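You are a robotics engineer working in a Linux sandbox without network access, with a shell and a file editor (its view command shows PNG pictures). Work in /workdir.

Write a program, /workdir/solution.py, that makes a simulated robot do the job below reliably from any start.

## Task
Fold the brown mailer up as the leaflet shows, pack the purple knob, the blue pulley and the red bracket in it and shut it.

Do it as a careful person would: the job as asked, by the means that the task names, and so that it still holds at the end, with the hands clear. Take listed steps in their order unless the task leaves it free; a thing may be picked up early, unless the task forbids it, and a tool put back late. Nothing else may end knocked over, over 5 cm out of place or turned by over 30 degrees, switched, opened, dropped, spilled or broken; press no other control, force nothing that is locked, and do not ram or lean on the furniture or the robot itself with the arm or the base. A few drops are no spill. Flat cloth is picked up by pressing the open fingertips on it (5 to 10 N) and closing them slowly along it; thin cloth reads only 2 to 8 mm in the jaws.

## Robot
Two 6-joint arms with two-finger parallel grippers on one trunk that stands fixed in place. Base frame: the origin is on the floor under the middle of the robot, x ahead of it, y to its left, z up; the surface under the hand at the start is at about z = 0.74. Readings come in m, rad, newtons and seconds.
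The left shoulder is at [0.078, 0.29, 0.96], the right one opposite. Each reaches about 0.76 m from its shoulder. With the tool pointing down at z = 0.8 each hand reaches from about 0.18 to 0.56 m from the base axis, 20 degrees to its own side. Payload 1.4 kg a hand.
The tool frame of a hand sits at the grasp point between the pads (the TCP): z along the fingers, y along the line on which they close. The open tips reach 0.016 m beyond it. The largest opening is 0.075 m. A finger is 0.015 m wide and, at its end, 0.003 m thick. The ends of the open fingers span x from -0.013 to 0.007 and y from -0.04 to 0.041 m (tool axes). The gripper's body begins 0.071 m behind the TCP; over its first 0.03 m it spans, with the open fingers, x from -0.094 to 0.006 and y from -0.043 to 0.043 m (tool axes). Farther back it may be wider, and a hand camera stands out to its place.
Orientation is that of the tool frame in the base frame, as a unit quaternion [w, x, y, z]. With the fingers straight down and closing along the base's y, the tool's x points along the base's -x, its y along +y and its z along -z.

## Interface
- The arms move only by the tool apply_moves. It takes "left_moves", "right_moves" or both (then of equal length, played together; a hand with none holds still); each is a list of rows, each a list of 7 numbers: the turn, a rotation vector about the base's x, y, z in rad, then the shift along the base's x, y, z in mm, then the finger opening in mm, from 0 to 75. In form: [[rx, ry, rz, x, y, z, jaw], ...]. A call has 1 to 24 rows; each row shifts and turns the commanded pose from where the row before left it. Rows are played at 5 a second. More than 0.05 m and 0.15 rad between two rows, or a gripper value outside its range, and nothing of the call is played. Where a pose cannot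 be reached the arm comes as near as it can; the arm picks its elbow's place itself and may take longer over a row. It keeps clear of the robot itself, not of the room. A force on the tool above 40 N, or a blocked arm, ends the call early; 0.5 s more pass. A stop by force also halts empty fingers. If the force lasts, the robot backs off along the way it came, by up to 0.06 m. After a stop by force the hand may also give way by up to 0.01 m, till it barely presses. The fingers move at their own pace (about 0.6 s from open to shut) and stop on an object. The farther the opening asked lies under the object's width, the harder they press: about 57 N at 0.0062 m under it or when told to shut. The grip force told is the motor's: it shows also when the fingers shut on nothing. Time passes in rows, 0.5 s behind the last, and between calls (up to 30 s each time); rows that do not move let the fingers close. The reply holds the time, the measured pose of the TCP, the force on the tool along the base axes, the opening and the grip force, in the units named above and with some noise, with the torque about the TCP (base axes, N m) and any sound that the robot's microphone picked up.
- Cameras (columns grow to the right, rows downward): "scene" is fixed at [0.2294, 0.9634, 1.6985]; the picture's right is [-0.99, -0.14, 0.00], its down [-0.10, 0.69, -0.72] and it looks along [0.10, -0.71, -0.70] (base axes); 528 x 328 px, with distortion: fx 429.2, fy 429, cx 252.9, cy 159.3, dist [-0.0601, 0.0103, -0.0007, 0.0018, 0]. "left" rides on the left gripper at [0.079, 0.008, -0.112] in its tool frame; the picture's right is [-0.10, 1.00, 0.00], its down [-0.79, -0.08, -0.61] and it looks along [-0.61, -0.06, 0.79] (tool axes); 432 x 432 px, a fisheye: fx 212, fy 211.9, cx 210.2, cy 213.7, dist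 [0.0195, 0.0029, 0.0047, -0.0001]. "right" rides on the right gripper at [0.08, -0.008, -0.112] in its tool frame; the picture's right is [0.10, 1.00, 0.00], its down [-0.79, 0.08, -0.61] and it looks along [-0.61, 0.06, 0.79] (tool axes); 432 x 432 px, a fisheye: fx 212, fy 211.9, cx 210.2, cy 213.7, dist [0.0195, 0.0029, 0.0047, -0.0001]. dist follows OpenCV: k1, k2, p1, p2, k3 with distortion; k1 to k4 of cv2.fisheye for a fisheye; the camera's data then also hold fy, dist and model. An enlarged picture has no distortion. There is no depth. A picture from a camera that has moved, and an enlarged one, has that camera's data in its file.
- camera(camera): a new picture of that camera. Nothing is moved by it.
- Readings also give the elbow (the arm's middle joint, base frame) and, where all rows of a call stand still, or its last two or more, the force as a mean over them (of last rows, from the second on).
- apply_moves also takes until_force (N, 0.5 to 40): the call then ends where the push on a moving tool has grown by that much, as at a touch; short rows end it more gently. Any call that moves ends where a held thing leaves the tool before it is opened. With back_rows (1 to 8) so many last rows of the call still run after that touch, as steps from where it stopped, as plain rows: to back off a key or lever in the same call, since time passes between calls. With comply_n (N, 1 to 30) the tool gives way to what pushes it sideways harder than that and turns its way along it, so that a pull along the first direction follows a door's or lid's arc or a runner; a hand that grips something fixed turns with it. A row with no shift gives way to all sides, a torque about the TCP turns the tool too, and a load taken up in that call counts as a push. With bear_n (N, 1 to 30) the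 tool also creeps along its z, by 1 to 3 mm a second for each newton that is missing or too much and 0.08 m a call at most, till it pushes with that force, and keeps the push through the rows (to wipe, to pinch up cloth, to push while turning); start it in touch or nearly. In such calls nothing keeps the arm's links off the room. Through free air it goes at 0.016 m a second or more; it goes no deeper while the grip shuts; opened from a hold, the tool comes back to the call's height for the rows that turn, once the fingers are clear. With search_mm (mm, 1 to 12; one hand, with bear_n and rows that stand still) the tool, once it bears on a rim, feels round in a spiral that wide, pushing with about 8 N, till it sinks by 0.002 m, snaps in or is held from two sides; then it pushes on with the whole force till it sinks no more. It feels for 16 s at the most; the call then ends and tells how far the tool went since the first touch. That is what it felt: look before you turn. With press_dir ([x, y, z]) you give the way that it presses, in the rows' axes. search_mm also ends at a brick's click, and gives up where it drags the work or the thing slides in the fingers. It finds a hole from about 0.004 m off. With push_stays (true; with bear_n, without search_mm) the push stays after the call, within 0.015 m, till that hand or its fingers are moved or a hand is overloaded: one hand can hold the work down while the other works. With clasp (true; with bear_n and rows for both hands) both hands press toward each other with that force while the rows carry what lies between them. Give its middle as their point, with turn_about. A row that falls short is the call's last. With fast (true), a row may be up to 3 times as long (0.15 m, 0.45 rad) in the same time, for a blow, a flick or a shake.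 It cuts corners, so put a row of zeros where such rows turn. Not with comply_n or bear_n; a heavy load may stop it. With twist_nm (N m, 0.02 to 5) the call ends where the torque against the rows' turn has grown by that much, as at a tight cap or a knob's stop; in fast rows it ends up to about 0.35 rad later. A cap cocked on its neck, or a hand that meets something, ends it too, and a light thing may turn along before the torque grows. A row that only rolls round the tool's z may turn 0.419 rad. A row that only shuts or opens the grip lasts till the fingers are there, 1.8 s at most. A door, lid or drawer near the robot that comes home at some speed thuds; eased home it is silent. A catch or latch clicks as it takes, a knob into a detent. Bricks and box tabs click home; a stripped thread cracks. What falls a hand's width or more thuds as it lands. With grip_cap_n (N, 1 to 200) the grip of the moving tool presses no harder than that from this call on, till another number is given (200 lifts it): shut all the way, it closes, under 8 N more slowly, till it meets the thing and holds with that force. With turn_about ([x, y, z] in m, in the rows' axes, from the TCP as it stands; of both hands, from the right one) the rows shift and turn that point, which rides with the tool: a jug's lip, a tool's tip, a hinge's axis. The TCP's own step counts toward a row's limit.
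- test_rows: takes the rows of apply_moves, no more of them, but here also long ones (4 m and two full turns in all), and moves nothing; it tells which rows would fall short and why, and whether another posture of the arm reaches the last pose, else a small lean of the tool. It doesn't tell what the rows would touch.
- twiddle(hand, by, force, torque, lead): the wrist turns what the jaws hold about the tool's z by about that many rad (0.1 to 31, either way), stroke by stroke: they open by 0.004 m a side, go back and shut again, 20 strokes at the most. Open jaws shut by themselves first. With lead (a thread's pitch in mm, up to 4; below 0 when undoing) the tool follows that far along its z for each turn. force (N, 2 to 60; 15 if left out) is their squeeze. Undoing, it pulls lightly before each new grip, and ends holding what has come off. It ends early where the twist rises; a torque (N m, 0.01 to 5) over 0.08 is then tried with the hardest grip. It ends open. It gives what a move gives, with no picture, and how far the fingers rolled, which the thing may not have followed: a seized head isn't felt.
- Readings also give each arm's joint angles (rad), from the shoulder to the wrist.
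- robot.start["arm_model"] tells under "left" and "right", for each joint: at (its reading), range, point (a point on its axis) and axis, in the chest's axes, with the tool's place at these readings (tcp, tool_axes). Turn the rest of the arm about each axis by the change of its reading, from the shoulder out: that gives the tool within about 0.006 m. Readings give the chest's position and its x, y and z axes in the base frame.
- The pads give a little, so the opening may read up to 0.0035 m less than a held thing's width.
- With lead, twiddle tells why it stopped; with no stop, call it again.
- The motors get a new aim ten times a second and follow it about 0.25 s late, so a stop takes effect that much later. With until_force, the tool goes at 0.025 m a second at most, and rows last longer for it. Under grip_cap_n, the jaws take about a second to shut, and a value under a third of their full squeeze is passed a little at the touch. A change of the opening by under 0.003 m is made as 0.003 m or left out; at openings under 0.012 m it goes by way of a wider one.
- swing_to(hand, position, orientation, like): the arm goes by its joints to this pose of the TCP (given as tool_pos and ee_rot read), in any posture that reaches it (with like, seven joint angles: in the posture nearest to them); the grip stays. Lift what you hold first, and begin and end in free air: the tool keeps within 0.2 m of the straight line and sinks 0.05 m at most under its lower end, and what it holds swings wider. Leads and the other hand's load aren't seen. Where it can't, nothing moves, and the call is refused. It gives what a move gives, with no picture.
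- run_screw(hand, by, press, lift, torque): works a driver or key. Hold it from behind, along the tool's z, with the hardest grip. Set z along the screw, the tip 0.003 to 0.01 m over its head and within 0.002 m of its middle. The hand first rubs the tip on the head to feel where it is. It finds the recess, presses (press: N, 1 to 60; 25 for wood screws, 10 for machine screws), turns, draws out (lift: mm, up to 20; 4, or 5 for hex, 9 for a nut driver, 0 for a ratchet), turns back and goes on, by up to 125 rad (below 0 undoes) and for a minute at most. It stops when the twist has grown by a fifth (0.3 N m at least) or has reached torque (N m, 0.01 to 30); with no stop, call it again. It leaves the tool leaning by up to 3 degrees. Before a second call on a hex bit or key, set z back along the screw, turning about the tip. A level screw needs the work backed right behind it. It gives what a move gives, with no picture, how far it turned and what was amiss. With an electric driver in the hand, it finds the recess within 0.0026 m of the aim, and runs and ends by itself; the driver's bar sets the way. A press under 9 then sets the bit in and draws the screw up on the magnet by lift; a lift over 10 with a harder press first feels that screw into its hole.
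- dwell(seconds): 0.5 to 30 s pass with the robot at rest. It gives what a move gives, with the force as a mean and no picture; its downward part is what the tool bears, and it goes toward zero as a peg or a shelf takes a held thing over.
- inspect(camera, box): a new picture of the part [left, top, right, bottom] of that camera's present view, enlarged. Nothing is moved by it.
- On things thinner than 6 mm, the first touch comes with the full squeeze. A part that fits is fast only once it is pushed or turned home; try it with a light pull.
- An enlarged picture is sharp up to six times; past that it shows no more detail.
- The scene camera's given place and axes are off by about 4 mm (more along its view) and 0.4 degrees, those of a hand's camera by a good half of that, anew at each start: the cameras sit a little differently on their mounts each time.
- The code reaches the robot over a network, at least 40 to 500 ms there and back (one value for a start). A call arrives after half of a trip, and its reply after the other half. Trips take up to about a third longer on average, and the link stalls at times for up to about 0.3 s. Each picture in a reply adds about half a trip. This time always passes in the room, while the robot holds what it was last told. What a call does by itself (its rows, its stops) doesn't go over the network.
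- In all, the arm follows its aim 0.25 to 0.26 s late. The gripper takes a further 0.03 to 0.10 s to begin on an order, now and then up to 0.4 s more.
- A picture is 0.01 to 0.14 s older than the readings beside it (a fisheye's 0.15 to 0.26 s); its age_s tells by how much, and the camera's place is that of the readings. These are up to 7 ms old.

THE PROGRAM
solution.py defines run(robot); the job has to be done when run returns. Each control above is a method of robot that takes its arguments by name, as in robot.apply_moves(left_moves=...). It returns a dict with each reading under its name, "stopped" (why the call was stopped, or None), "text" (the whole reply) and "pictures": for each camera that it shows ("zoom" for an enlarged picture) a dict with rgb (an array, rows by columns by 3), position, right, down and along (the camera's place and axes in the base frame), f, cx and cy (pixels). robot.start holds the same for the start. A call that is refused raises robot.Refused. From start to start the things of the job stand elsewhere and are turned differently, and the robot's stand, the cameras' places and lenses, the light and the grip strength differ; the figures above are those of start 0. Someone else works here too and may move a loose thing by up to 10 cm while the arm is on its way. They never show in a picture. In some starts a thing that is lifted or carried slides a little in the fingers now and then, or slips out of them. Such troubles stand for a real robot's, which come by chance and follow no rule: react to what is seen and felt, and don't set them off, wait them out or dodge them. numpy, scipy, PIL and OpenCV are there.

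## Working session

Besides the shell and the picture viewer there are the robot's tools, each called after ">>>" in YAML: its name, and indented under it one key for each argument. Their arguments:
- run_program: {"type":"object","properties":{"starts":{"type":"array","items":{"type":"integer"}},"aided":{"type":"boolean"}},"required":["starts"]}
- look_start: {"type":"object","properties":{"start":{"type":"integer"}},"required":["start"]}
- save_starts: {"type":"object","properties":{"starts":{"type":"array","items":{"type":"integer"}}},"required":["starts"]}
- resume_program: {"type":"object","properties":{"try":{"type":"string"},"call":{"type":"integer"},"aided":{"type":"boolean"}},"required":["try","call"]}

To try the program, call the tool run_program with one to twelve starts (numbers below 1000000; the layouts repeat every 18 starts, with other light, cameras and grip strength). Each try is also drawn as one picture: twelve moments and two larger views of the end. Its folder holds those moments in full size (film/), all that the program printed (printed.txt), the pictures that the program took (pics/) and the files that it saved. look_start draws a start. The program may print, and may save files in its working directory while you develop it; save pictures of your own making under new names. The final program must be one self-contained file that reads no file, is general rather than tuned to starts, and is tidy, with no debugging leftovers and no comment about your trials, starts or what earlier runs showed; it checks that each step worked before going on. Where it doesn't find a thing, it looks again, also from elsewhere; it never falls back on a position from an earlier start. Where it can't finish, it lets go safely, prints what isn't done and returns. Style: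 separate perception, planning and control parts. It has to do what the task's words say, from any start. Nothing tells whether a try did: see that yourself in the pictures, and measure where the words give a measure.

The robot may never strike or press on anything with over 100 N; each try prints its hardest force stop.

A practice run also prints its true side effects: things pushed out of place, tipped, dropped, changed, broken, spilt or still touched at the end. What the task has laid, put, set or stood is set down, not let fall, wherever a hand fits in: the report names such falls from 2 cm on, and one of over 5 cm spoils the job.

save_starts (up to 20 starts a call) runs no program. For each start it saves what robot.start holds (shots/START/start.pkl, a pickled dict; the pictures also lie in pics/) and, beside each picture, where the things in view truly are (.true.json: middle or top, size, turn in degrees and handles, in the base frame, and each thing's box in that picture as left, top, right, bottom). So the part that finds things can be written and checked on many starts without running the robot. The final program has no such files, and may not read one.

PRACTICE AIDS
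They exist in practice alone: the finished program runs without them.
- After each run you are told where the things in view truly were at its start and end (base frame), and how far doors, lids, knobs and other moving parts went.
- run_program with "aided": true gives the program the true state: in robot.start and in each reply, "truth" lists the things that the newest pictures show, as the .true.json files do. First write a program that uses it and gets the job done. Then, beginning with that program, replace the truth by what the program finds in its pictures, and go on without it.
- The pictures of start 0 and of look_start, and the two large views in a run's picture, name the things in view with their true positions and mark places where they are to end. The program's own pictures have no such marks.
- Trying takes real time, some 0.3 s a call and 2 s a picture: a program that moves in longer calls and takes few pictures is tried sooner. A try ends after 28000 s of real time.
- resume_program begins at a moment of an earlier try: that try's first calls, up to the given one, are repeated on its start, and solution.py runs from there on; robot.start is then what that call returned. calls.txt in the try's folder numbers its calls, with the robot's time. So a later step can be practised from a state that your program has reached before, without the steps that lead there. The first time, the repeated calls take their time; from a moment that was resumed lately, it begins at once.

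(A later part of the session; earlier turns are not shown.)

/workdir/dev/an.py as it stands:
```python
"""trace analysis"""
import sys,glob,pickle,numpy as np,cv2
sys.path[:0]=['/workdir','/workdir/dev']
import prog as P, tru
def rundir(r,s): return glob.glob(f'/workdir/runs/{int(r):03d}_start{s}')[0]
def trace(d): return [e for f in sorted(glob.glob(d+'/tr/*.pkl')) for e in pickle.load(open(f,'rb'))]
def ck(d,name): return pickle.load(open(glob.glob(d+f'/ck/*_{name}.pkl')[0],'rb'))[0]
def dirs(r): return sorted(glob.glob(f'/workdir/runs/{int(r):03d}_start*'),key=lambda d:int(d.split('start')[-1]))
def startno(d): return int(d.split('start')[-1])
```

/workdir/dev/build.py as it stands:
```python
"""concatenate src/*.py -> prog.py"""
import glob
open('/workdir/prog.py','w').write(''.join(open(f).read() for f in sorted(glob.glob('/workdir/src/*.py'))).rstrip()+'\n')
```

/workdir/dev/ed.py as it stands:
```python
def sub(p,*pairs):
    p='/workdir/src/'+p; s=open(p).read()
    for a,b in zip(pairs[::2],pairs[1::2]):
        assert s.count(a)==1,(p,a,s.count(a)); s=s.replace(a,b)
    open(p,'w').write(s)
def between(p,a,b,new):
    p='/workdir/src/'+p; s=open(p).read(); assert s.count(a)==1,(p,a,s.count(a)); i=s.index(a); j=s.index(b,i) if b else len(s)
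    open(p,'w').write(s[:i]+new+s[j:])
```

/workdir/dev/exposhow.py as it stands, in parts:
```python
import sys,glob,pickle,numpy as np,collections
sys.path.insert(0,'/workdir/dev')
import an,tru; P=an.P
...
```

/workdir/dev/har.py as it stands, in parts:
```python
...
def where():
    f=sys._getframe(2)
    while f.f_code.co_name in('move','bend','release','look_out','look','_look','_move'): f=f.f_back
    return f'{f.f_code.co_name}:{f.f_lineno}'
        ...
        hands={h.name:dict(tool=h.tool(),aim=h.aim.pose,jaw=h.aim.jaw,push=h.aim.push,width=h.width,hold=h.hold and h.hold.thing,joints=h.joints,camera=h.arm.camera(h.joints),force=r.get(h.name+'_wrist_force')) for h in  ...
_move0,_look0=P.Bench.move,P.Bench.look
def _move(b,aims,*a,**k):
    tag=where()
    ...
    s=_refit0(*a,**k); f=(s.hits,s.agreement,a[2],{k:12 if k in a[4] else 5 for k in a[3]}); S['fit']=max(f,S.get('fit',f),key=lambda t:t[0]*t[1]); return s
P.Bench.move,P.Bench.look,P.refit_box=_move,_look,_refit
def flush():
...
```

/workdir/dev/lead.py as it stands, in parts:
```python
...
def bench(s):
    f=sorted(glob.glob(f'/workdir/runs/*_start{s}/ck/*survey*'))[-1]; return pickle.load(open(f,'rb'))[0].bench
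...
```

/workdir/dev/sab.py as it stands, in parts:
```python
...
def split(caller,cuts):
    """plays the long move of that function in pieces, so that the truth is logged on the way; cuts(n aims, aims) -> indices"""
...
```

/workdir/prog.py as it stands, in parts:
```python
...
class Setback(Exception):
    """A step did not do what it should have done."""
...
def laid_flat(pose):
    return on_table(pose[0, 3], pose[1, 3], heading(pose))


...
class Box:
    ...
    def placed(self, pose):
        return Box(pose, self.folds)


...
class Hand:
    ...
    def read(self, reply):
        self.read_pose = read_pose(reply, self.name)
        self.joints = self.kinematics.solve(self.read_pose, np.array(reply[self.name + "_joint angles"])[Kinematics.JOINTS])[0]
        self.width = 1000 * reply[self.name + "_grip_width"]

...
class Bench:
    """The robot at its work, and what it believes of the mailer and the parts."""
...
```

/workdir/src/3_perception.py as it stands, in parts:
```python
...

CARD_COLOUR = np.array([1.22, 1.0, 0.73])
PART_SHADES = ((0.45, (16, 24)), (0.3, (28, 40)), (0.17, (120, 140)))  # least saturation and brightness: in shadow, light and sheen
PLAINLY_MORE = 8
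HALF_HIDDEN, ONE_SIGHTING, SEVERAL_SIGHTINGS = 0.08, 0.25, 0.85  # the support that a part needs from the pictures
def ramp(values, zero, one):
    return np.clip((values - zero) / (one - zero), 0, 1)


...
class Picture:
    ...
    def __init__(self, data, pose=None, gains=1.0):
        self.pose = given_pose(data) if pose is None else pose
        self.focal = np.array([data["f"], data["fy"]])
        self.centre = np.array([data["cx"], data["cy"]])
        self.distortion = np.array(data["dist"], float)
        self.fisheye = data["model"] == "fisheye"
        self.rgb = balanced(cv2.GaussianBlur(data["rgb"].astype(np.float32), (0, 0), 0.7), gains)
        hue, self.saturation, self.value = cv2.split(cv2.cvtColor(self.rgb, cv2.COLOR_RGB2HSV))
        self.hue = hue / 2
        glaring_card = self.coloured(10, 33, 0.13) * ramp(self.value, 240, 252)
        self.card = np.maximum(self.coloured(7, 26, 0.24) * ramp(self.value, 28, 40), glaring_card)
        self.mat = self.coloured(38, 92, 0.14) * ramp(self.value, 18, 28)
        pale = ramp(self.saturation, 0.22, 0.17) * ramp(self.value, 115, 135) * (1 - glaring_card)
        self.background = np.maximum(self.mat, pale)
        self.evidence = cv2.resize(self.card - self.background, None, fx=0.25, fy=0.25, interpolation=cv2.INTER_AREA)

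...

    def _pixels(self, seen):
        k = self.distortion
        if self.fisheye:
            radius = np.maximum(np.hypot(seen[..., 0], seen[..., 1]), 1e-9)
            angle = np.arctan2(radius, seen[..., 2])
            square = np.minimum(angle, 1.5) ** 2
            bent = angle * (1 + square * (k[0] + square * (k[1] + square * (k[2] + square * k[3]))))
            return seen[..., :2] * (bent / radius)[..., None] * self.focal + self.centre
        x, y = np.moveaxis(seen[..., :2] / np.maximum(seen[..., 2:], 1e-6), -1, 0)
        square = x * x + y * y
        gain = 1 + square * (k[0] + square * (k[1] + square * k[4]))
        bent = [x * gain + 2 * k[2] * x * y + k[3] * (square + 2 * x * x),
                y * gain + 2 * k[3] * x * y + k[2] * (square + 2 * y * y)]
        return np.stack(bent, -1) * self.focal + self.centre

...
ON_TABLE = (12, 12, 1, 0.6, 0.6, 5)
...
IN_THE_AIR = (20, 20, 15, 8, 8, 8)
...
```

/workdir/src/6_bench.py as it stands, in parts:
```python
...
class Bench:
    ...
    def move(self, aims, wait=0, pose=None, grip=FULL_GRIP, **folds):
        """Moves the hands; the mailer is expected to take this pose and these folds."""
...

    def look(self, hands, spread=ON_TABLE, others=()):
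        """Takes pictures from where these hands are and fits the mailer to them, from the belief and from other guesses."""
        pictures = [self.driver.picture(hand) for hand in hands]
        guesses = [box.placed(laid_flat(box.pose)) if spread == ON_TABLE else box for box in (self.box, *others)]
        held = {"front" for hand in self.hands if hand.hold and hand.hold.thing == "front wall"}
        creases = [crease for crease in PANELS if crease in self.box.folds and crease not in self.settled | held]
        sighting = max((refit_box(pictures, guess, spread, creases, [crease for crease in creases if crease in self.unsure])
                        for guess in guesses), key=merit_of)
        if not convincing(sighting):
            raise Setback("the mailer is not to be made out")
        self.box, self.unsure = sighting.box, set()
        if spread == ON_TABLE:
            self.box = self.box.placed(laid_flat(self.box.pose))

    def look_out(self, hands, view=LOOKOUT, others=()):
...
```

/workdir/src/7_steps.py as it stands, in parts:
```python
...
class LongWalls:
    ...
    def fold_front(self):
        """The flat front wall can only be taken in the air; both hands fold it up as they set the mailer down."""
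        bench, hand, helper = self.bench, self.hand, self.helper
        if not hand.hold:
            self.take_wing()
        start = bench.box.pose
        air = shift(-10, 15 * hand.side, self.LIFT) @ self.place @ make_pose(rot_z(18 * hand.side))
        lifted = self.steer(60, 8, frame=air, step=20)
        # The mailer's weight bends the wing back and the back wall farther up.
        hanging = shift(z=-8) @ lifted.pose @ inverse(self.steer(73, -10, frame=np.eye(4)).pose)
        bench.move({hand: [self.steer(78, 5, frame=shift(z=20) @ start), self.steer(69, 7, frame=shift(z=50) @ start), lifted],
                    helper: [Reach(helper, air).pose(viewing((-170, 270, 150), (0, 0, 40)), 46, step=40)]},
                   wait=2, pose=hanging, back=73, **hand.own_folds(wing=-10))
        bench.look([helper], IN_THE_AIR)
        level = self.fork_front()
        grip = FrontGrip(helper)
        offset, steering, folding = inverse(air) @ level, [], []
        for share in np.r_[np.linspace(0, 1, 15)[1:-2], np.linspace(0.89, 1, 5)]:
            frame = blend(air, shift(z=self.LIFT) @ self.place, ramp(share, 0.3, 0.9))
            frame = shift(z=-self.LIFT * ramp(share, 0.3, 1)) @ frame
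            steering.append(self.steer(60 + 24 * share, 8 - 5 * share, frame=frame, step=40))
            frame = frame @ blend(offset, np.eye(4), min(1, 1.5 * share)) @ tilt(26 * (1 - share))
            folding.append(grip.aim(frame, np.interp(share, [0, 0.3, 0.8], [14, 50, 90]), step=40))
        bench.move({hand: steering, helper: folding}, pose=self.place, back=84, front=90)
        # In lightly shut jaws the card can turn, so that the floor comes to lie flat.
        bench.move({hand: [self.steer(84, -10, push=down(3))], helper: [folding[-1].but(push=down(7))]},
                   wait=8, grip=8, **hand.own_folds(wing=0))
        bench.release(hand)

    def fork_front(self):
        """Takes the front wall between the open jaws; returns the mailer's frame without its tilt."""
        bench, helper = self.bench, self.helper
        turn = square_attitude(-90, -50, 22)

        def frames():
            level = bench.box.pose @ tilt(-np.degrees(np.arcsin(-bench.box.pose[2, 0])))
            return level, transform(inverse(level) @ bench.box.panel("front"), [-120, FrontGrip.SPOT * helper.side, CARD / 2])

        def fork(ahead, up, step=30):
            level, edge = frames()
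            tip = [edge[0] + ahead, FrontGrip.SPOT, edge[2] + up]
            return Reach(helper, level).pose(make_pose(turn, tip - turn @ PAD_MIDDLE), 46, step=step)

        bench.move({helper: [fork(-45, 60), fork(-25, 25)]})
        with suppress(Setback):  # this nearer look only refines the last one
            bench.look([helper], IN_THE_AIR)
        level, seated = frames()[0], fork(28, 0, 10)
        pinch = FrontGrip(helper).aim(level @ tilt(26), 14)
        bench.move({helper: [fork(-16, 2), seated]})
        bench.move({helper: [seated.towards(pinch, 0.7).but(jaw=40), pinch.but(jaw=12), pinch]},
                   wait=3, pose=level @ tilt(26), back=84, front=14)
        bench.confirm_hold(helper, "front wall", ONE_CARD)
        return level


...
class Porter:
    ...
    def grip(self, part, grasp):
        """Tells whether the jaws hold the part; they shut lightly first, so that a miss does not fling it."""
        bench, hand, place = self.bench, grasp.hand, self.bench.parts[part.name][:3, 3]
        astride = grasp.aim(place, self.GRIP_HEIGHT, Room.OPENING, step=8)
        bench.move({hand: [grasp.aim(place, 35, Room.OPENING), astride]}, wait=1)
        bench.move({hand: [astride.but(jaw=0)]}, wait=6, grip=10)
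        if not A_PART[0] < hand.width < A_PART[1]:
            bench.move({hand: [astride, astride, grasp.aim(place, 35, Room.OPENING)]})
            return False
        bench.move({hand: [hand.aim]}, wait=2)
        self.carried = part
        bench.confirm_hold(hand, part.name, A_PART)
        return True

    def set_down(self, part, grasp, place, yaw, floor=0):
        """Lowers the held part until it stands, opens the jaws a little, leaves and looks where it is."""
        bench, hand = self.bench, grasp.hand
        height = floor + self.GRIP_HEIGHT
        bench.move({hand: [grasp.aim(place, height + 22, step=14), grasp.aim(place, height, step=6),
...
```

```bash
cd /workdir/dev && cat > /tmp/e.py <<'E'
import sys; sys.path.insert(0,'/workdir/dev')
from ed import sub
sub('3_perception.py',
'''CARD_COLOUR = np.array([1.22, 1.0, 0.73])
''','''CARD_COLOUR = np.array([1.22, 1.0, 0.73])
WELL_LIT_CARD = 185
''',
'''        pale = ramp(self.saturation, 0.22, 0.17) * ramp(self.value, 115, 135) * (1 - glaring_card)
''','''        pale = ramp(self.saturation, 0.22, 0.17) * ramp(self.value / self.exposure(), 115, 135) * (1 - glaring_card)
''',
'''    def _pixels(self, seen):
''','''    def exposure(self):
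        """1 for a well lit picture, and less the dimmer the card in it is."""
        card = self.value[self.card > 0.5]
        return float(np.clip(np.percentile(card, 90) / WELL_LIT_CARD, 0.5, 1)) if len(card) > 1500 else 1.0

    def _pixels(self, seen):
''')
sub('7_steps.py',
'''        bench.look([helper], IN_THE_AIR)
        level = self.fork_front()
''','''        level = self.fork_front()
''',
'''        bench.move({helper: [fork(-45, 60), fork(-25, 25)]})
        with suppress(Setback):  # this nearer look only refines the last one
            bench.look([helper], IN_THE_AIR)
''','''        seen_from_afar = bench.sees([helper], IN_THE_AIR)
        bench.move({helper: [fork(-45, 60), fork(-25, 25)]})
        if not (bench.sees([helper], IN_THE_AIR) or seen_from_afar):
            raise Setback("the lifted mailer is not to be made out")
''')
sub('6_bench.py',
'''    def look(self, hands, spread=ON_TABLE, others=()):
        """Takes pictures from where these hands are and fits the mailer to them, from the belief and from other guesses."""
''','''    def sees(self, hands, spread=ON_TABLE, others=()):
        """Takes pictures from where these hands are; tells whether the mailer fits them, from the belief or from other guesses."""
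''',
'''            raise Setback("the mailer is not to be made out")
        self.box, self.unsure = sighting.box, set()
        if spread == ON_TABLE:
            self.box = self.box.placed(laid_flat(self.box.pose))
''','''            return False
        self.box, self.unsure = sighting.box, set()
        if spread == ON_TABLE:
            self.box = self.box.placed(laid_flat(self.box.pose))
        return True

    def look(self, hands, spread=ON_TABLE, others=()):
        if not self.sees(hands, spread, others):
            raise Setback("the mailer is not to be made out")
''')
E
python3 /tmp/e.py; cd ..; grep -n "suppress" src/*.py; ls src; sed -n 230,520p src/7_steps.py
```

```text
src/1_geometry.py:11:from contextlib import suppress
1_geometry.py
2_models.py
3_perception.py
4_control.py
5_planning.py
6_bench.py
7_steps.py
9_job.py
        bench.expect(**hand.own_folds(**{ear: farthest}))
        bench.driver.dwell(seconds)
        bench.move({hand: [push(125, 0), last, reach.beside(last, retreat)]}, **hand.own_folds(**{ear: 90}))

    def ears_are_in(self):
        return min(self.angle("front_ear"), self.angle("back_ear")) >= 70

    def fold_ears(self):
        bench = self.bench
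        for _ in range(3):
            if self.ears_are_in():
                return
            if self.angle("front_ear") < 70:
                self.fold_ear("front_ear", [(0, 30, 90), (0, 10, 55)], (0, 20, 45), 152, 2)
            if self.angle("back_ear") < 70:
                self.fold_ear("back_ear", [(-70, 70, 55), (0, 70, 55)], (-5, 50, 25), 160, 7)
                if "back" not in bench.settled:
                    bench.expect(back=bench.box["back"] - 12)
            bench.look_out([self.hand])
        if not self.ears_are_in():
            raise Setback(f"the {self.hand.name} ears do not stay in")

    def low(self, v, z, step=30):
        return self.bench.reach(self.hand).tip((-32, v, z), attitude(0, -10, np.interp(v, [205, 240], [46, 34])), step=step)

    def curl(self, outer, top=0, inner=0, lean=None, jaw=0, gap=None, force=0, step=12):
        lean = np.interp(outer, [30, 60, 90], [50, 45, 30]) if lean is None else lean
        tool, jaw = curl_pose(outer, top, inner, lean, jaw, gap)
        normal = panel_pose("inner", {"outer": outer, "top": top, "inner": inner})[:3, 2]
        return self.bench.reach(self.hand).pose(tool, jaw, force * normal, step)

    def astride(self, v, z, jaw, push=NO_PUSH, step=30):
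        return self.bench.reach(self.hand).tip((-22, v, z), attitude(0, -24), jaw, push=push, step=step)

    def lift_flap(self):
        """The helper lifts the flap's edge off the table and lowers it onto a finger, which bends it up for good."""
        bench, hand, helper = self.bench, self.hand, self.helper
        if self.angle("outer") > 10:
            return
        before, (lifting, lifted, resting) = bench.box, self.lifting()
        under, curls = self.low(205, 5, 10), [self.curl(outer) for outer in (16, 21, 26, 30)]
        bench.move({hand: [self.low(215, 100), self.low(245, 45), self.low(238, 5)], helper: lifting}, pose=lifted.pose, **lifted.folds)
        bench.move({hand: [under]})
        bench.move({hand: curls, helper: lifting[-2::-1] + [resting]}, pose=before.pose, **{**before.folds, hand.own("outer"): 28})
        bench.move({hand: [self.curl(36, force=1), self.curl(46, force=1)]}, wait=3, **hand.own_folds(outer=46))
        bench.move({hand: [self.curl(30), self.curl(12), self.low(245, 10), self.low(250, 70)]}, **hand.own_folds(outer=18))
        bench.look_out([hand])
        if self.angle("outer") < 8:
            raise Setback(f"the {hand.name} flap stays flat")

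    def raise_straight_flap(self):
        bench, hand = self.bench, self.hand
        bench.move({hand: [self.low(230, 130), self.low(245, 30), self.low(235, 5), self.low(205, 5, 10), self.curl(25)]})
        bench.move({hand: [self.curl(outer, force=1) for outer in (40, 52, 64, 77, 90)]}, **hand.own_folds(outer=90))
        self.clicks_before_rolling = bench.driver.clicks
        bench.move({hand: [self.curl(90, 20, lean=28, force=2.5), self.curl(90, 45, lean=25, jaw=25, force=3),
                           self.curl(90, 68, lean=23, jaw=50, gap=20, force=3), self.curl(90, 90, lean=20, jaw=60, gap=10, force=3)]},
                   **hand.own_folds(top=90))

    def raise_curled_flap(self):
        """A flap that has been rolled before stays curled: it passes between the open jaws while one finger raises the outer wall."""
        bench, hand, reach = self.bench, self.hand, self.bench.reach(self.hand)

        def push(outer, force=0, gap=0):
            folds = {"outer": outer}
            tool = behind("outer", folds, (-22, WALL_V + 48), attitude(0, -24, 40), 74, 1, gap)
            return reach.pose(tool, 74, force * panel_pose("outer", folds)[:3, 2], 12)

        start, top, inner = (self.angle(crease) for crease in ("outer", "top", "inner"))
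        first = push(min(start, 50), gap=5)
        bench.move({hand: [reach.beside(first, (-30, 50, 90)), first.backed_off(60), first]})
        bench.move({hand: [push(outer, 2) for outer in np.linspace(start, 90, 4)]
                    + [self.curl(90, top, inner, 30, 60, 0, 1), self.curl(90, 88, 30, 12, 60, 1, 3)]}, **hand.own_folds(outer=90, top=88))

    def roll(self):
        """Turns the inner wall down, and waits for the crease of the wall's top to lose some of its spring."""
        bench, hand = self.bench, self.hand
        turning = [self.curl(90, 90, inner, lean, jaw, gap, force, 5) for inner, lean, jaw, gap, force
                   in ((15, 15, 60, 3, 3), (32, 9, 50, 0, 3), (47, 3, 40, 0, 2), (62, 0, 30, 0, 1))]
        if self.clicks_before_rolling is None:
            self.raise_straight_flap()
        else:
            self.raise_curled_flap()
            del turning[0]
        bench.move({hand: turning}, **hand.own_folds(top=90, inner=60))
        if hand.is_off_aim():
            raise Setback(f"the {hand.name} inner wall does not turn down")
        bench.driver.dwell(9)

    def seat_tabs(self):
        """A hard pinch brings the tabs over their slots; as it eases they slide down into them."""
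        bench, hand = self.bench, self.hand
        bench.move({hand: [self.astride(82.7, 22, 34), self.astride(82.7, 3, 34, step=6), self.astride(82.7, 3, 34, down(6))]}, wait=1)
        if hand.is_off_aim():
            raise Setback(f"the {hand.name} hand does not get astride of its wall")
        bench.move({hand: [self.astride(82.7, 5, 34), self.astride(87.7, 6, 20), self.astride(WALL_V, 7, 0)]}, wait=3,
                   **hand.own_folds(top=75, inner=105, front_ear=90, back_ear=90))
        if not DOUBLE_WALL[0] < hand.width < DOUBLE_WALL[1]:
            raise Setback(f"the {hand.name} inner wall did not go down: the jaws closed to {hand.width:.1f} mm")
        for grip in (3.5, 2):
            bench.move({hand: [self.astride(WALL_V, 3, 0, down(6))]}, wait=4, grip=grip)
        bench.move({hand: [self.astride(WALL_V, 5, 30)]}, wait=1, grip=bench.driver.grip)
        bench.move({hand: [self.astride(WALL_V, 73, 30)]})

    def press_top(self, u):
        reach, turn = self.bench.reach(self.hand), attitude(-65, -18, 8)
        above = reach.tip((u - 5, 93, 82), turn)
        self.bench.move({self.hand: [above, reach.tip((u, 93, 62), turn, step=6), reach.tip((u, 93, 61), turn, push=down(19))]}, wait=5)
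        self.bench.move({self.hand: [reach.tip((u, 93, 62), turn), above]})

    def lock(self):
        """Seats the tabs and presses on the wall's top, till both have clicked into their slots."""
        bench, hand = self.bench, self.hand
        for u in (-5, -5, -30, 12, -5):
            self.seat_tabs()
            self.press_top(u)
            if bench.driver.clicks >= self.clicks_before_rolling + 2:
                bench.settle(**hand.own_folds(outer=90, top=81, inner=98, front_ear=90, back_ear=90))
                return
            bench.move({hand: [self.astride(88, 72, 44)]})
        raise Setback(f"the tabs of the {hand.name} wall did not click")


class FirstSideWall(SideWall):
    """The helper holds the front wall upright; the back wall has to stand by itself."""

    def __init__(self, bench, hand, place):
        super().__init__(bench, hand, place)
        self.grip = FrontGrip(self.helper)

    def hold_mailer(self):
        bench, helper = self.bench, self.helper
        bench.settle(lid=0)
        bench.look_out([self.hand])
        if not helper.hold:
            take_front_wall(bench, helper, FrontGrip.SPOT)
        bench.expect(front=self.grip.refit(bench.box.pose))
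        front = 88 if self.angle("outer") < 10 else 90
        if not near(bench.box.pose, self.place, 12, 5):
            way = [shift(z=2) @ bench.box.pose, shift(z=2) @ self.place, self.place]
            bench.move({helper: [self.grip.aim(pose, front) for pose in way]}, pose=self.place, front=front)
            bench.look_out([self.hand])
            self.grip.refit(bench.box.pose)
        bench.move({helper: [self.grip.aim(bench.box.pose, front), self.grip.aim(bench.box.pose, front, down(12))]}, front=front)

    def lifting(self):
        """The helper's aims that lift the flap's edge, the mailer at their end and the aim that holds it down again."""
        pose = self.bench.box.pose
        self.grip.refit(pose)
        rising = [self.grip.aim(shift(z=z) @ pose, 88, step=20 if z else 5) for z in (0, 18, 35, 50)]
        return rising, Box(pose @ tilt(24), {"front": 64}), self.grip.aim(pose, 90, down(12))

    def nudge_back(self, angle):
        bench, hand, reach = self.bench, self.hand, self.bench.reach(self.hand)

        def push(back, lid=0, force=0):
            return reach.pose(behind("lid", {"back": back, "lid": lid}, (195, 76), attitude(0, 0, 50)), push=(-force, 0, 0))

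        first, last = push(bench.box["back"] - 9), push(77)
        bench.move({hand: [reach.tip((10, 210, 120), attitude(0, 0, 50)), reach.beside(first, (0, 90, 0)), first]})
        bench.move({hand: [push(angle - 6, 0, 1), push(angle, 3, 1.5)]}, wait=4, back=angle)
        bench.move({hand: [push(angle - 3), last, reach.beside(last, (0, 95, 0))]})

    def square_walls(self):
        """The flap clears the wing only while the back wall leans back a little, and the ear only while it leans no more."""
        angle = 85
        for _ in range(4):
            self.nudge_back(angle)
            self.bench.look_out([self.hand])
            if self.bench.box["back"] > 84.5:
                return
            angle += min(86.5 - self.bench.box["back"], 4)
        raise Setback("the back wall does not stay up")


class SecondSideWall(SideWall):
    """The helper holds the finished wall of the other side."""

    def hold_mailer(self):
        slide_by_wall(self.bench, self.helper, self.place)

    def lifting(self):
        pose, holding = self.bench.box.pose, self.helper.aim
        hinge = transform(pose, (0, 98.3 * self.helper.side, CARD / 2))
        rolls = [turn_about(hinge, self.hand.side * pose[:3, 0], angle) for angle in (0, 3, 6, 9)]
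        return [holding.eased().but(pose=roll @ holding.pose) for roll in rolls], Box(rolls[-1] @ pose), holding

    def square_walls(self):
        """The finished side holds them square."""


def take_front_wall(bench, hand, v):
    grip, pose, front = FrontGrip(hand, v), bench.box.pose, bench.box["front"]
    astride = grip.aim(pose, front, jaw=40)
    off = astride.backed_off(60, 30)
    bench.move({hand: [bench.reach(hand).beside(off, (0, 130, 40)), off, astride]})
    bench.move({hand: [astride.but(jaw=12), astride.but(jaw=0), astride.but(jaw=0), grip.aim(pose, front, down(10))]}, wait=2)
    bench.confirm_hold(hand, "front wall", ONE_CARD)


def take_side_wall(bench, hand):
    reach, turn = bench.reach(hand), attitude(0, -28)
    astride = reach.tip((-5, WALL_V, 24), turn, 40, step=14)
    bench.move({hand: [reach.tip((-40, 110, 130), turn, 40), reach.tip((-25, WALL_V, 85), turn, 40), astride,
                       astride.but(jaw=15), reach.tip((-5, WALL_V, 24), turn)]}, wait=3)
    bench.confirm_hold(hand, "side wall", DOUBLE_WALL)


def slide_by_wall(bench, hand, place):
    """Slides the box by its finished wall on this hand's side, and keeps it pressed down there."""
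    helper = bench.other(hand)
    if not hand.hold:
        bench.look_out([hand])
        take_side_wall(bench, hand)
    if helper.hold:
        bench.release(helper, 36, 60)
    start, grip = bench.box.pose, inverse(bench.box.pose) @ hand.aim.pose
    lookout = Reach(helper, start).pose(LOOKOUT, helper.aim.jaw, step=40)
    bench.move({helper: [lookout]})
    way = [shift(z=3) @ start, shift(z=3) @ place, place]
    bench.move({hand: [Aim(pose @ grip, step=16) for pose in way] + [Aim(place @ grip, push=down(10))],
                helper: [Reach(helper, place).pose(LOOKOUT, helper.aim.jaw, step=16)]}, pose=place)
    bench.look([helper])


class Porter:
    """Moves the parts: out of the way before the folding, and into the box after it."""

    GRIP_HEIGHT = 2

    def __init__(self, bench, layout):
        self.bench, self.layout = bench, layout
        self.packed, self.carried = [], None

    def others(self, part):
        return [pose for name, pose in self.bench.parts.items() if name != part.name]

    def sight(self, part, hand, enough, within):
        """Looks for a part round the place where it should be."""
        return find_part([self.bench.driver.picture(hand)], part, enough, self.bench.parts[part.name][:3, 3], within)

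    def find_dropped(self):
        if self.carried:
            self.bench.parts[self.carried.name] = Survey(self.bench).search_part(self.carried)
            self.carried = None

    def choose_grasp(self, part, box, refused):
        """The best grasp to which the robot finds the way clear, and that way down to where the hand looks."""
        bench, pose, refused = self.bench, self.bench.parts[part.name], list(refused)
        hand, room, place = self.layout.hand_for(pose), Room(bench.mat, self.others(part), box), pose[:3, 3]
        leans = Room.LEANS + ((-12,) if box is None else ())
        bench.come_forward(bench.other(hand))
        for _ in range(12):
            grasp = room.best_grasp(hand, place, grips_of(part, pose), leans, refused)[0]
            way = grasp.way_from(hand.aim, place, Room.HOVER, Room.OPENING, 40) + [grasp.aim(place, 70, Room.OPENING)]
            if bench.driver.is_clear(hand, way + [grasp.aim(place, 0, Room.OPENING, step=20)]):
                return grasp, way
            refused.append(grasp)
        raise Setback(f"no hand gets at the {part.name}")

    def pick(self, part, box=None):
        """Takes the part from the table and returns the grasp; where the hand cannot make it out, it comes from another side."""
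        bench, blind = self.bench, []
        for _ in range(6):
            believed = bench.parts[part.name]
            grasp, way = self.choose_grasp(part, box, blind)
            bench.move({grasp.hand: way}, wait=2)
            seen = self.sight(part, grasp.hand, ONE_SIGHTING, 160)
            if seen is not None:
                bench.parts[part.name] = seen
                yaw, ahead = min(grips_of(part, seen), key=lambda grip: abs(grip[0] - grasp.yaw))
                if np.linalg.norm((seen - believed)[:3, 3]) < 15 and abs(yaw - grasp.yaw) < 20:
                    grasp = replace(grasp, yaw=yaw, ahead=ahead)
                    if self.grip(part, grasp):
                        return grasp
            bench.move({grasp.hand: [way[-2]]})
            if seen is None:
                bench.parts[part.name] = Survey(bench).search_part(part)
                if np.linalg.norm((bench.parts[part.name] - believed)[:3, 3]) < 15:
                    blind.append(grasp)
        raise Setback(f"the {part.name} cannot be taken")

    def grip(self, part, grasp):
        """Tells whether the jaws hold the part; they shut lightly first, so that a miss does not fling it."""
        bench, hand, place = self.bench, grasp.hand, self.bench.parts[part.name][:3, 3]
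        astride = grasp.aim(place, self.GRIP_HEIGHT, Room.OPENING, step=8)
        bench.move({hand: [grasp.aim(place, 35, Room.OPENING), astride]}, wait=1)
        bench.move({hand: [astride.but(jaw=0)]}, wait=6, grip=10)
        if not A_PART[0] < hand.width < A_PART[1]:
            bench.move({hand: [astride, astride, grasp.aim(place, 35, Room.OPENING)]})
            return False
```

```bash
cd /workdir && python3 - <<'E'
import sys; sys.path.insert(0,'/workdir/dev')
from ed import sub
sub('1_geometry.py','from contextlib import suppress\n','')
s=open('/workdir/dev/har.py').read()
s=s.replace("P.Bench.move,P.Bench.look\n","P.Bench.move,P.Bench.sees\n").replace("P.Bench.move,P.Bench.look,P.refit_box=","P.Bench.move,P.Bench.sees,P.refit_box=").replace("'look_out','look',","'look_out','look','sees',")
open('/workdir/dev/har.py','w').write(s)
E
grep -n "Bench.sees\|'sees'" dev/har.py; python3 dev/build.py; python3 -m pyflakes prog.py 2>&1 | head; sed -n 520,800p src/7_steps.py; sed -n 1,25p src/1_geometry.py
```

```text
35:    while f.f_code.co_name in('move','bend','release','look_out','look','sees','_look','_move'): f=f.f_back
42:_move0,_look0=P.Bench.move,P.Bench.sees
54:P.Bench.move,P.Bench.sees,P.refit_box=_move,_look,_refit
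python3.13: No module named pyflakes
            return False
        bench.move({hand: [hand.aim]}, wait=2)
        self.carried = part
        bench.confirm_hold(hand, part.name, A_PART)
        return True

    def set_down(self, part, grasp, place, yaw, floor=0):
        """Lowers the held part until it stands, opens the jaws a little, leaves and looks where it is."""
        bench, hand = self.bench, grasp.hand
        height = floor + self.GRIP_HEIGHT
        bench.move({hand: [grasp.aim(place, height + 22, step=14), grasp.aim(place, height, step=6),
                           grasp.aim(place, height, push=down(4))]}, wait=1)
        opened = grasp.aim(place, height, hand.width + 9)
        hand.hold = None
        bench.move({hand: [opened.but(jaw=0), opened, opened, grasp.aim(place, 40, opened.jaw, step=12),
                           grasp.aim(place, Room.HOVER, opened.jaw)]}, wait=2)
        bench.parts[part.name] = on_table(*place[:2], yaw)
        seen = self.sight(part, hand, HALF_HIDDEN, 80)
        if seen is not None:
            bench.parts[part.name], self.carried = seen, None

    def clear_the_way(self):
        self.find_dropped()
        for part in PARTS * 2:
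            if self.layout.in_the_way(part, self.bench.parts[part.name]):
                self.put_aside(part)
                self.find_dropped()

    def put_aside(self, part):
        bench = self.bench
        grasp = self.pick(part)
        origin = bench.parts[part.name]
        spot, setting = self.layout.waiting_place(grasp, origin[:3, 3], self.others(part))
        for height in (Room(bench.mat).carrying_height(origin[:3, 3], spot), Room.HOVER):
            lifted = grasp.aim(origin[:3, 3], height, step=14)
            way = [lifted] + setting.way_from(lifted, spot, height, step=20)
            if bench.driver.is_clear(grasp.hand, way):
                break
        bench.move({grasp.hand: way})
        self.set_down(part, setting, spot, heading(origin) + setting.yaw - grasp.yaw)

    def is_inside(self, part):
        u, v, _ = transform(inverse(self.bench.box.pose), self.bench.parts[part.name][:3, 3])
        return abs(u) < BACK_U and abs(v) < WING_V

    def pack_all(self):
        self.find_dropped()
        for part in PARTS[len(self.packed):]:
            if not self.is_inside(part):
                self.put_in(part)
                self.find_dropped()
            if not self.is_inside(part):
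                raise Setback(f"the {part.name} did not land in the box")
            self.packed.append(part)

    def put_in(self, part):
        bench = self.bench
        bench.move({hand: [beside_box(hand, bench.box.pose, Room.OPENING)] for hand in bench.hands})
        grasp = self.pick(part, bench.box.pose)
        hand, helper, origin = grasp.hand, bench.other(grasp.hand), bench.parts[part.name]
        bench.move({hand: [grasp.aim(origin[:3, 3], Room.HOVER, step=14), beside_box(hand, bench.box.pose)]})
        bench.look_out([helper])
        placing, place = packing_grasp(grasp, bench.box.pose, part.slot)
        bench.move({helper: [beside_box(helper, bench.box.pose, Room.OPENING)]})
        bench.move({hand: [placing.aim(place - 6 * bench.box.pose[:3, 0], 80, step=20)]})
        self.set_down(part, placing, place, heading(origin) + placing.yaw - grasp.yaw, CARD)
        bench.move({hand: [beside_box(hand, bench.box.pose, hand.aim.jaw)]})


class Lid:
    """Bends the tuck flap and the wings in and shuts the lid with the tuck flap held back."""

    # The angles of the lid and of the tuck flap, the tool's lean, and its push towards the back wall and downwards.
    CLOSING = ((5, 110, 0, 0.1, 7), (14, 114, 0, 0.25, 7), (24, 118, -2, 0.5, 6), (36, 122, -8, 0.75, 5), (48, 124, -16, 0.9, 4),
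               (60, 124, -24, 1, 3), (69, 123, -30, 0.9, 3), (76, 112, -33, 0.5, 3))

    def __init__(self, bench, hand):
        self.bench, self.hand, self.helper = bench, hand, bench.other(hand)
        self.bent = set()

    def stance(self):
        return {crease: self.bench.box[crease] for crease in ("back", "lid")}

    def hold_lid(self):
        bench, hand, reach = self.bench, self.hand, self.bench.reach(self.hand)
        turn = square_attitude(86, 0, 48)
        tool = make_pose(turn, transform(panel_pose("lid", self.stance()), [LID_U + 85, 66, CARD / 2]) - turn @ PAD_MIDDLE)
        astride = reach.pose(tool, 50, step=20)
        off = astride.backed_off(75)
        bench.move({hand: [reach.beside(off, (-70, 40, 0)), reach.beside(off, (0, 25, 0)), astride]})
        bench.move({hand: [astride.but(jaw=12), astride.but(jaw=0), astride.but(jaw=0), reach.pose(tool, push=down(7))]}, wait=2)
        bench.confirm_hold(hand, "lid", ONE_CARD)

    def bend(self, hand, aims, **options):
        """Moves one hand while the other, which holds the box, pushes against it."""
        holder = self.bench.other(hand)
        self.bench.move({hand: aims, holder: [holder.aim.but(push=holder.aim.push + 0.8 * (hand.aim.push - aim.push)) for aim in aims]},
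                        **options)

    def bend_tuck(self, hand):
        bench, reach = self.bench, self.bench.reach(hand)

        def push(angle, force=0, jaw=50, gap=0):
            folds = {**self.stance(), "tuck": angle}
            turn = square_attitude(np.interp(angle, [0, 90], [80, 74]), np.interp(angle, [0, 20, 50], [10, 8, 0]),
                                   np.interp(angle, [0, 40, 90, 130], [40, 34, 20, 18]))
            tool = behind("tuck", folds, (TUCK_U + 44, 18), turn, jaw, 1, gap)
            return reach.pose(tool, jaw, force * panel_pose("tuck", folds)[:3, 2], 12)

        first, last = push(0, gap=14), push(70)
        bench.move({hand: [reach.beside(first, (-90, 110, 30)), reach.beside(first, (0, 110, 30)), first.but(step=25)]})
        self.bend(hand, [push(0), push(8, 4.5), push(18, 6), push(30, 6), push(44, 6), push(58, 6), push(72, 6), push(86, 5.5),
                         push(100, 5), push(114, 4.5, 44), push(126, 4, 38)], wait=4, tuck=126)
        self.bend(hand, [push(110, 2, 44), push(90, 1), last, reach.beside(last, (0, 90, 20))], tuck=67)

    def bend_wing(self, hand):
        bench, reach = self.bench, self.bench.reach(hand)

        def push(angle, force=0, jaw=60, gap=0):
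            folds = {**self.stance(), "wing": angle}
            turn = square_attitude(84, np.interp(angle, [90, 150], [-2, -9]), np.interp(angle, [90, 150], [54, 56]))
            lever = np.interp(angle, [0, 18, 44, 72, 120, 138], [38, 36, 32, 30, 30, 34])
            tool = behind("wing", folds, (LID_U + 56, WING_V + lever), turn, jaw, 1, gap)
            return reach.pose(tool, jaw, force * panel_pose("wing", folds)[:3, 2], 12)

        first, last = push(0, gap=14), push(90)
        bench.move({hand: [reach.beside(first, (-10, 50, 40)), reach.beside(first, (0, 40, 20)), first.but(step=25)]})
        self.bend(hand, [push(0), push(8, 2.8), push(18, 4), push(30, 4.2), push(44, 4.4), push(58, 4.4), push(72, 4.4), push(86, 4.2),
                         push(103, 3.8), push(120, 3.4, 50), push(138, 2, 36), push(150, 1, 26), push(160, 0, 18)],
                  wait=2, **hand.own_folds(wing=160))
        bench.driver.dwell(6)
        self.bend(hand, [push(140, 1, 34), push(115, 1, 50), last, reach.beside(last, (0, 40, 15))], **hand.own_folds(wing=94))

    def bend_in(self, hand, flap, bend, view, enough):
        """Bends a flap until a look shows that it stays in."""
        bench = self.bench
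        for _ in range(3):
            bend(hand)
            bench.look_out([hand])
            if view is not LOOKOUT:
                bench.expect(**{flap: bench.box[flap]})
                bench.look_out([hand], view)
                bench.move({hand: [bench.reach(hand).pose(LOOKOUT, hand.aim.jaw, step=40)]})
            if bench.box[flap] > enough:
                self.bent.add(flap)
                return
        raise Setback(f"a flap of the lid does not stay bent on the {hand.name} side")

    def bend_flaps(self):
        """The lid can be held only beside a wing that is still flat; after that the front wall is held."""
        bench, hand, helper = self.bench, self.hand, self.helper
        bench.look_out(bench.hands)
        if "tuck" not in self.bent:
            self.hold_lid()
            bench.look([helper])
            self.bend_in(helper, "tuck", self.bend_tuck, LOOKOUT, 48)
        for bender in (helper, hand):
            holder = bench.other(bender)
            if bender.own("wing") not in self.bent:
                if not holder.hold:
                    take_front_wall(bench, holder, 30)
                self.bend_in(bender, bender.own("wing"), self.bend_wing, PAST_WING, 84)
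                bench.release(holder, 50, 75 if holder.hold.thing == "lid" else 50)
                bench.look_out(bench.hands)

    def on_lid(self, angle, force=0, jaw=62, lean=0, gap=0):
        folds = {"back": self.bench.box["back"], "lid": angle}
        tool = behind("lid", folds, (LID_U + 84, -10), square_attitude(-90, lean, 26), jaw, 1, gap)
        return self.bench.reach(self.helper).pose(tool, jaw, down(force), 8)

    def cage(self, lid, tuck, lean, inward=0, downward=0, depth=30, jaw=None):
        tool, jaw = cage_pose(self.bench.box["back"], lid, tuck, lean, depth, jaw)
        return self.bench.reach(self.helper).pose(tool, jaw, (inward, 0, -downward), 10)

    def way_down(self):
        """The aims that lead the tuck flap in, bent no farther than it needs: its spring keeps the lid shut."""
        lid, tuck = self.bench.box["lid"], self.bench.box["tuck"]

        def resistance(angle):
            """A crease that has been bent before yields lightly as far as it was bent."""
            return 1 if lid < 8 else ramp(angle, lid, 2.2 * lid)

        closing = [self.cage(angle, held, lean, inward, downward * resistance(angle))
                   for angle, held, lean, inward, downward in self.CLOSING if angle > lid + 3]
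        return [self.cage(lid, tuck, 0, depth=24, jaw=32), self.cage(lid + 2, 100, 0, 0, 7 * resistance(lid + 2), 25, 32)] + closing

    def hold_down(self):
        """Presses on the top of a side wall, beside the lid's way; else the box would slide away from the tuck flap."""
        bench, hand, reach, turn = self.bench, self.hand, self.bench.reach(self.hand), attitude(0, -12, 36)
        beside = reach.tip((-25, 150, 110), turn)
        for v in (95.5, 92):
            on_wall = reach.tip((-10, v, WALL_HEIGHT), turn, step=5)
            bench.move({hand: [beside, reach.beside(on_wall, (0, 1, 17), 20), on_wall, on_wall.but(push=down(8))]}, wait=1)
            if not hand.is_off_aim():
                bench.move({hand: [on_wall.but(push=down(15))]})
                return [on_wall, reach.beside(on_wall, (0, 1, 17), 20), beside]
        raise Setback("the finger slips off the top of the side wall")

    def lower(self):
        bench, hand, reach = self.bench, self.helper, self.bench.reach(self.helper)
        aims = self.way_down()
        above = reach.beside(aims[0], (0, 0, 25))
        letting_go = self.hold_down()
        bench.move({hand: [reach.beside(above, (-110, 60, -5)), reach.beside(above, (-60, 10, 10)), above]})
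        bench.move({hand: aims}, wait=1, lid=72, tuck=115)
        if hand.tip_error()[2] > 35:
            bench.move({hand: [aim.eased() for aim in aims[::-1]] + [above]}, lid=20, tuck=85)
            self.bent -= {"wing", "wing_r"}
            raise Setback("a wing has met the top of its wall")
        bench.move({hand: [self.on_lid(76, 3, 50, -18), self.on_lid(77, 4)], self.hand: letting_go}, lid=77, tuck=100)

    def press_home(self):
        """Held shut, the lid's crease loses some of its spring."""
        bench, hand = self.bench, self.helper
        bench.move({hand: [self.on_lid(83, 5), self.on_lid(90, 6), self.on_lid(91, 14)]}, lid=91, tuck=92)
        bench.driver.dwell(15)
        bench.move({hand: [self.on_lid(91), self.on_lid(91, gap=50)]})
        bench.look_out(bench.hands)
        if bench.box["lid"] < 86:
            raise Setback("the lid does not stay shut")

    def close(self):
        lid = self.bench.box["lid"]
        if lid < 70:
            self.bend_flaps()
            self.lower()
        else:
            self.bench.move({self.helper: [self.on_lid(lid, gap=50).but(step=30), self.on_lid(lid)]})
        self.press_home()
"""Folds a flat mailer into a box, packs three parts in it and shuts it.

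Lengths are in mm, angles in degrees and forces in N unless a name says otherwise.
The box frame has its origin under the middle of the floor; u points to the lid,
v to the left and z up. Work on one side is written for the left hand and is
mirrored for the right one.
"""
import itertools
import re
from collections import namedtuple
from dataclasses import dataclass, field, replace

import cv2
import numpy as np
from scipy.optimize import least_squares, minimize


class Setback(Exception):
    """A step did not do what it should have done."""


# ======================================================================================
# Geometry
# ======================================================================================
```

```bash
cd /workdir && cat dev/dryall.py | head -50; time (T=-1 python3 dev/dryall.py 2>&1 | tail -22)
```

```text
import sys; sys.path.insert(0,'/workdir/dev')
from dry2 import *
import dry2
from multiprocessing import Pool
def one(s):
    j=dryjob(s); b=j.bench; err=''
    for name,step in j.steps()[1:int(os.environ.get('N',99))]:
        try: step()
        except P.Setback as e: err=f'{name}: {e}'; break
    return s,err,{(tag,k):v for (tag,g),(v,k) in b.worst.items()},b.driver.rows/5
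if __name__=='__main__':
    S=list(map(int,sys.argv[1:])) or list(range(18)); W={}
    for s,err,w,t in Pool(2).map(one,S):
        if err: print(s,err)
        for (tag,k),v in w.items():
            if v<float(os.environ.get('T',0)): W.setdefault((tag,k[2:] if k[1]=='.' else k),[]).append(f'{s}{k[0] if k[1]=="." else ""}:{v:.0f}')
    for (tag,k),v in sorted(W.items(),key=lambda t:int(t[0][0].split(':')[1])): print(tag,k,*v[:6],len(v) if len(v)>6 else '')
    print('t',t)
    seen_from_afar = bench.sees([helper], IN_THE_AIR)
  File "/workdir/prog.py", line 1539, in sees
    pictures = [self.driver.picture(hand) for hand in hands]
                ~~~~~~~~~~~~~~~~~~~^^^^^^
  File "/workdir/prog.py", line 967, in picture
    return Picture(self.robot.camera(camera=hand.name)["pictures"][hand.name], hand.arm.camera(hand.joints), hand.gains)
                   ^^^^^^^^^^^^^^^^^
AttributeError: 'Robot' object has no attribute 'camera'
"""

The above exception was the direct cause of the following exception:

Traceback (most recent call last):
  File "/workdir/dev/dryall.py", line 13, in <module>
    for s,err,w,t in Pool(2).map(one,S):
                     ~~~~~~~~~~~^^^^^^^
AttributeError: 'Robot' object has no attribute 'camera'
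real	0m16.902s
user	0m24.639s
sys	0m0.069s
```

```bash
cd /workdir && grep -n "look" dev/dry2.py; grep -n "" runs/097_start9015/calls.txt | sed -n 155,164p | cut -c1-140; ls runs/097_start9015/ck
```

```text
43:    def look(s,hands,spread=P.ON_TABLE,others=()): s.pics+=len(hands); return []
47:        while f.f_code.co_name in('move','bend','release','look_out'): f=f.f_back
155:155 224.6 s apply_moves
156:156 224.8 s test_rows
157:157 227.0 s apply_moves
158:158 227.2 s camera
159:159 227.9 s test_rows
160:160 231.1 s apply_moves
161:161 231.2 s camera
162:162 232.3 s test_rows
163:163 233.6 s apply_moves
164:164 233.8 s test_rows
0028_survey.pkl
0104_make_room.pkl
0158_back_wall.pkl
```

```bash
cd /workdir && sed -i 's/    def look(s,hands,spread=P.ON_TABLE,others=()): s.pics+=len(hands); return \[\]/    def sees(s,hands,spread=P.ON_TABLE,others=()): s.pics+=len(hands); return True/' dev/dry2.py && T=-1 python3 dev/dryall.py 2>&1 | tail -12
cat > solution.py <<'E'
import sys; sys.path[:0]=['/workdir','/workdir/dev']
def run(robot):
    import har; har.go(robot, until='front_wall', at=(97,9015,160))
E
```

```text
fork_front:1823 lean 15l:-2 
pick:2150 plat 16r:-5 
grip:2170 plat 15l:-12 16r:-5 
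grip:2171 gear 2r:-9 13r:-4 
grip:2171 plat 15l:-9 
grip:2175 gear 2r:-9 
grip:2175 plat 15l:-6 
set_down:2184 gear 2r:-5 13r:-3 
set_down:2188 gear 2r:-9 13r:-1 
put_aside:2212 plat 3r:-3 15l:-8 
put_in:2234 gear 2r:-2 13r:-3 
t 674.0
```

>>> resume_program:
  try: "097_start9015"
  call: 160
  aided: true

```text
start 9015: the program ran to its end; ended at 252 s after 14 calls; force stops 0; side effects: mailer front is still touched; picture: runs/098_start9015/film.png
truly, at the start (base frame, m): brown mailer middle [0.252, 0.252, 0.741], turned -72.0 degrees; purple knob middle [0.203, 0.532, 0.75], turned 65.0 degrees; brown mailer inside top [0.256, 0.253, 0.743], turned -72.0 degrees; blue pulley middle [0.42, 0.09, 0.75], turned 65.0 degrees; red bracket middle [0.35, -0.079, 0.75], turned 15.0 degrees; brown mailer back wall middle [0.338, 0.279, 0.741], turned to -0.0 degrees (shut 90.0, open 0.0); brown mailer right inner wall middle [0.31, 0.069, 0.741], turned to 0.0 degrees (shut 90.0, open 0.0); brown mailer left back ear middle [0.3, 0.396, 0.741], turned to 0.0 degrees (shut 90.0, open 0.0); brown mailer right wall top middle [0.301, 0.1, 0.741], turned to 0.0 degrees (shut 90.0, open 0.0); brown mailer left outer wall middle [0.213, 0.373, 0.741], turned to 0.0 degrees (shut 90.0, open 0.0); brown mailer right front ear middle [0.204, 0.108, 0.741], turned to -0.0 degrees (shut 90.0, open 0.0); brown mailer right outer wall middle [0.291, 0.13, 0.741], turned to 0.0 degrees (shut 90.0, open 0.0); brown mailer lid middle [0.423, 0.306, 0.741], turned to -0.0 degrees (shut 90.0, open 0.0); brown mailer left wall top middle [0.203, 0.404, 0.741], turned to 0.0 degrees (shut 90.0, open 0.0); brown mailer left lid wing middle [0.391, 0.41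, 0.741], turned to 0.0 degrees (shut 90.0, open 0.0); brown mailer left inner wall middle [0.194, 0.435, 0.741], turned to 0.0 degrees (shut 90.0, open 0.0)
truly, at the end (base frame, m): brown mailer middle [0.4, 0.113, 0.742], turned -97.0 degrees; purple knob middle [0.586, 0.317, 0.75], turned 125.0 degrees; brown mailer inside top [0.404, 0.113, 0.743], turned -97.0 degrees; blue pulley middle [0.627, 0.238, 0.75], turned 45.0 degrees; brown mailer left front ear middle [0.351, 0.242, 0.769], turned to -1.3 degrees (shut 90.0, open 0.0); brown mailer front wall middle [0.337, 0.12, 0.77], turned to 86.5 degrees (shut 90.0, open 0.0); brown mailer right lid wing middle [0.457, -0.003, 0.861], turned to -3.2 degrees (shut 90.0, open 0.0); brown mailer left outer wall middle [0.415, 0.24, 0.742], turned to 0.8 degrees (shut 90.0, open 0.0); brown mailer left wall top middle [0.418, 0.272, 0.742], turned to 1.3 degrees (shut 90.0, open 0.0); brown mailer right back ear middle [0.456, -0.016, 0.769], turned to -14.9 degrees (shut 90.0, open 0.0); brown mailer left back ear middle [0.483, 0.226, 0.769], turned to -12.7 degrees (shut 90.0, open 0.0); brown mailer left inner wall middle [0.422, 0.303, 0.744], turned to 1.3 degrees (shut 90.0, open 0.0); crank middle [0.506, -0.003, 0.766], turned 135.0 degrees; brown mailer back wall middle [0.463, 0.106, 0.771], turned to 86.7 degrees (shut 90.0, open 0.0); brown mailer left lid wing middle [0.481, 0.213, 0.861], turned to 0.1 degrees (shut 90.0, open 0.0); spacer tube middle [0.57, -0.066, 0.763], turned -45.0 degrees
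truly, parts that move: brown mailer back wall turns from 90 (shut) to 0 (open) degrees: -0 at the start, -0 to 148.9 on the way, 86.7 at the end; brown mailer right inner wall turns from 90 (shut) to 0 (open) degrees: 0 at the start, 0 to 0 on the way, 0 at the end; brown mailer left back ear turns from 90 (shut) to 0 (open) degrees: 0 at the start, -31.4 to 0.1 on the way, -12.7 at the end; brown mailer right wall top turns from 90 (shut) to 0 (open) degrees: 0 at the start, 0 to 0.1 on the way, 0.1 at the end; brown mailer left outer wall turns from 90 (shut) to 0 (open) degrees: 0 at the start, 0 to 2.3 on the way, 0.8 at the end; brown mailer right front ear turns from 90 (shut) to 0 (open) degrees: -0 at the start, -0 to 0.1 on the way, 0.1 at the end; brown mailer right outer wall turns from 90 (shut) to 0 (open) degrees: 0 at the start, 0 to 1.6 on the way, 0.5 at the end; brown mailer lid turns from 90 (shut) to 0 (open) degrees: -0 at the start, -4.7 to 5.8 on the way, -0.5 at the end
t 251.8 calls 174 cpu 2
```

```bash
cd /workdir && cp dev/validated_091.py solution.py && python3 dev/pt.py 98 9015 | cut -c1-200
```

```text
160 231s fold_front:1785 T(411,102,-39) d[5,10,5,2,-1,0] B73 wR-8 beR-15/-21 |L e1,-2,-4 r7 w46.2 |R e2,0,-7 r1 w2.1
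161 231s LOOK fork_front:1817 T(411,102,-39) d[9,3,-1,0,-2,0] be0/-20 fit 134 0.98
163 235s fork_front:1818 T(411,102,-39) d[9,3,-1,0,-1,0] |L e0,-3,-4 r21 w46.2 |R e2,0,-7 r1 w2.1
164 235s LOOK fork_front:1819 T(411,102,-39) d[8,6,0,0,-1,0] be0/-19 fit 136 0.94
166 238s fork_front:1823 T(411,102,-39) d[8,6,0,0,-1,0] |L e3,0,1 r12 w46.2 |R e2,0,-7 r1 w2.1
168 241s fork_front:1824 T(417,95,-41) d[10,2,6,-2,10,-3] B97/84 |L e3,-2,9 r9 w2.6 |R e4,-2,-8 r2 w2.1
170 246s fold_front:1797 T(401,112,-7) d[21,4,4,-2,0,-2] F87/90 B86 wR1/-13 be-13/-19 |L e13,0,5 r3 w2.6 |R e7,5,8 r3 w2.1
172 249s fold_front:1799 T(400,113,-7) d[19,5,0,0,0,-2] wR-10/0 |L e10,-1,3 r2 w3.2 |R e6,-1,0 r2 w2.7
174 252s fold_front:1801 T(400,113,-7) d[20,5,0,0,0,-2] wR-3/0 |L e10,-1,3 r3 w2.5 |R e0,-1,-1 r0 w29.8
   # 174 STEP folding the front wall True
174 252s folding the front wall T(400,113,-7) d[20,5,0,0,0,-2]
```

```bash
cd /workdir && python3 dev/build.py && cp prog.py solution.py && cp prog.py dev/prog_099.py && grep -nE "open\(|pickle|sys\.|/workdir|print\(" solution.py; wc -l solution.py; python3 - <<'E'
import random,glob,os
random.seed(99)
tried={int(d.split('start')[-1]) for d in glob.glob('/workdir/runs/*start*')}|{int(os.path.basename(d)) for d in glob.glob('/workdir/shots/*') if os.path.basename(d).isdigit()}
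for L in ([15,15,4,12,0,2,5,7,9,11,13,16],[15,4,1,3,6,8,10,14,17,12,2,15]):
    S=[18*random.randrange(100,55000)+l for l in L]; print(S,any(s in tried for s in S))
E
```

```text
2487:            print(f"While recovering: {trouble}")
2496:                print(f"While {name}: {trouble}")
2505:            print("Not done:", "; ".join(name for name, _ in steps[self.done:]))
2509 solution.py
[478365, 450969, 237820, 708924, 212706, 273422, 294863, 158983, 898191, 103943, 298075, 861802] False
[453687, 627970, 809029, 828129, 637188, 107774, 737812, 578984, 237113, 499188, 853760, 725181] False
```

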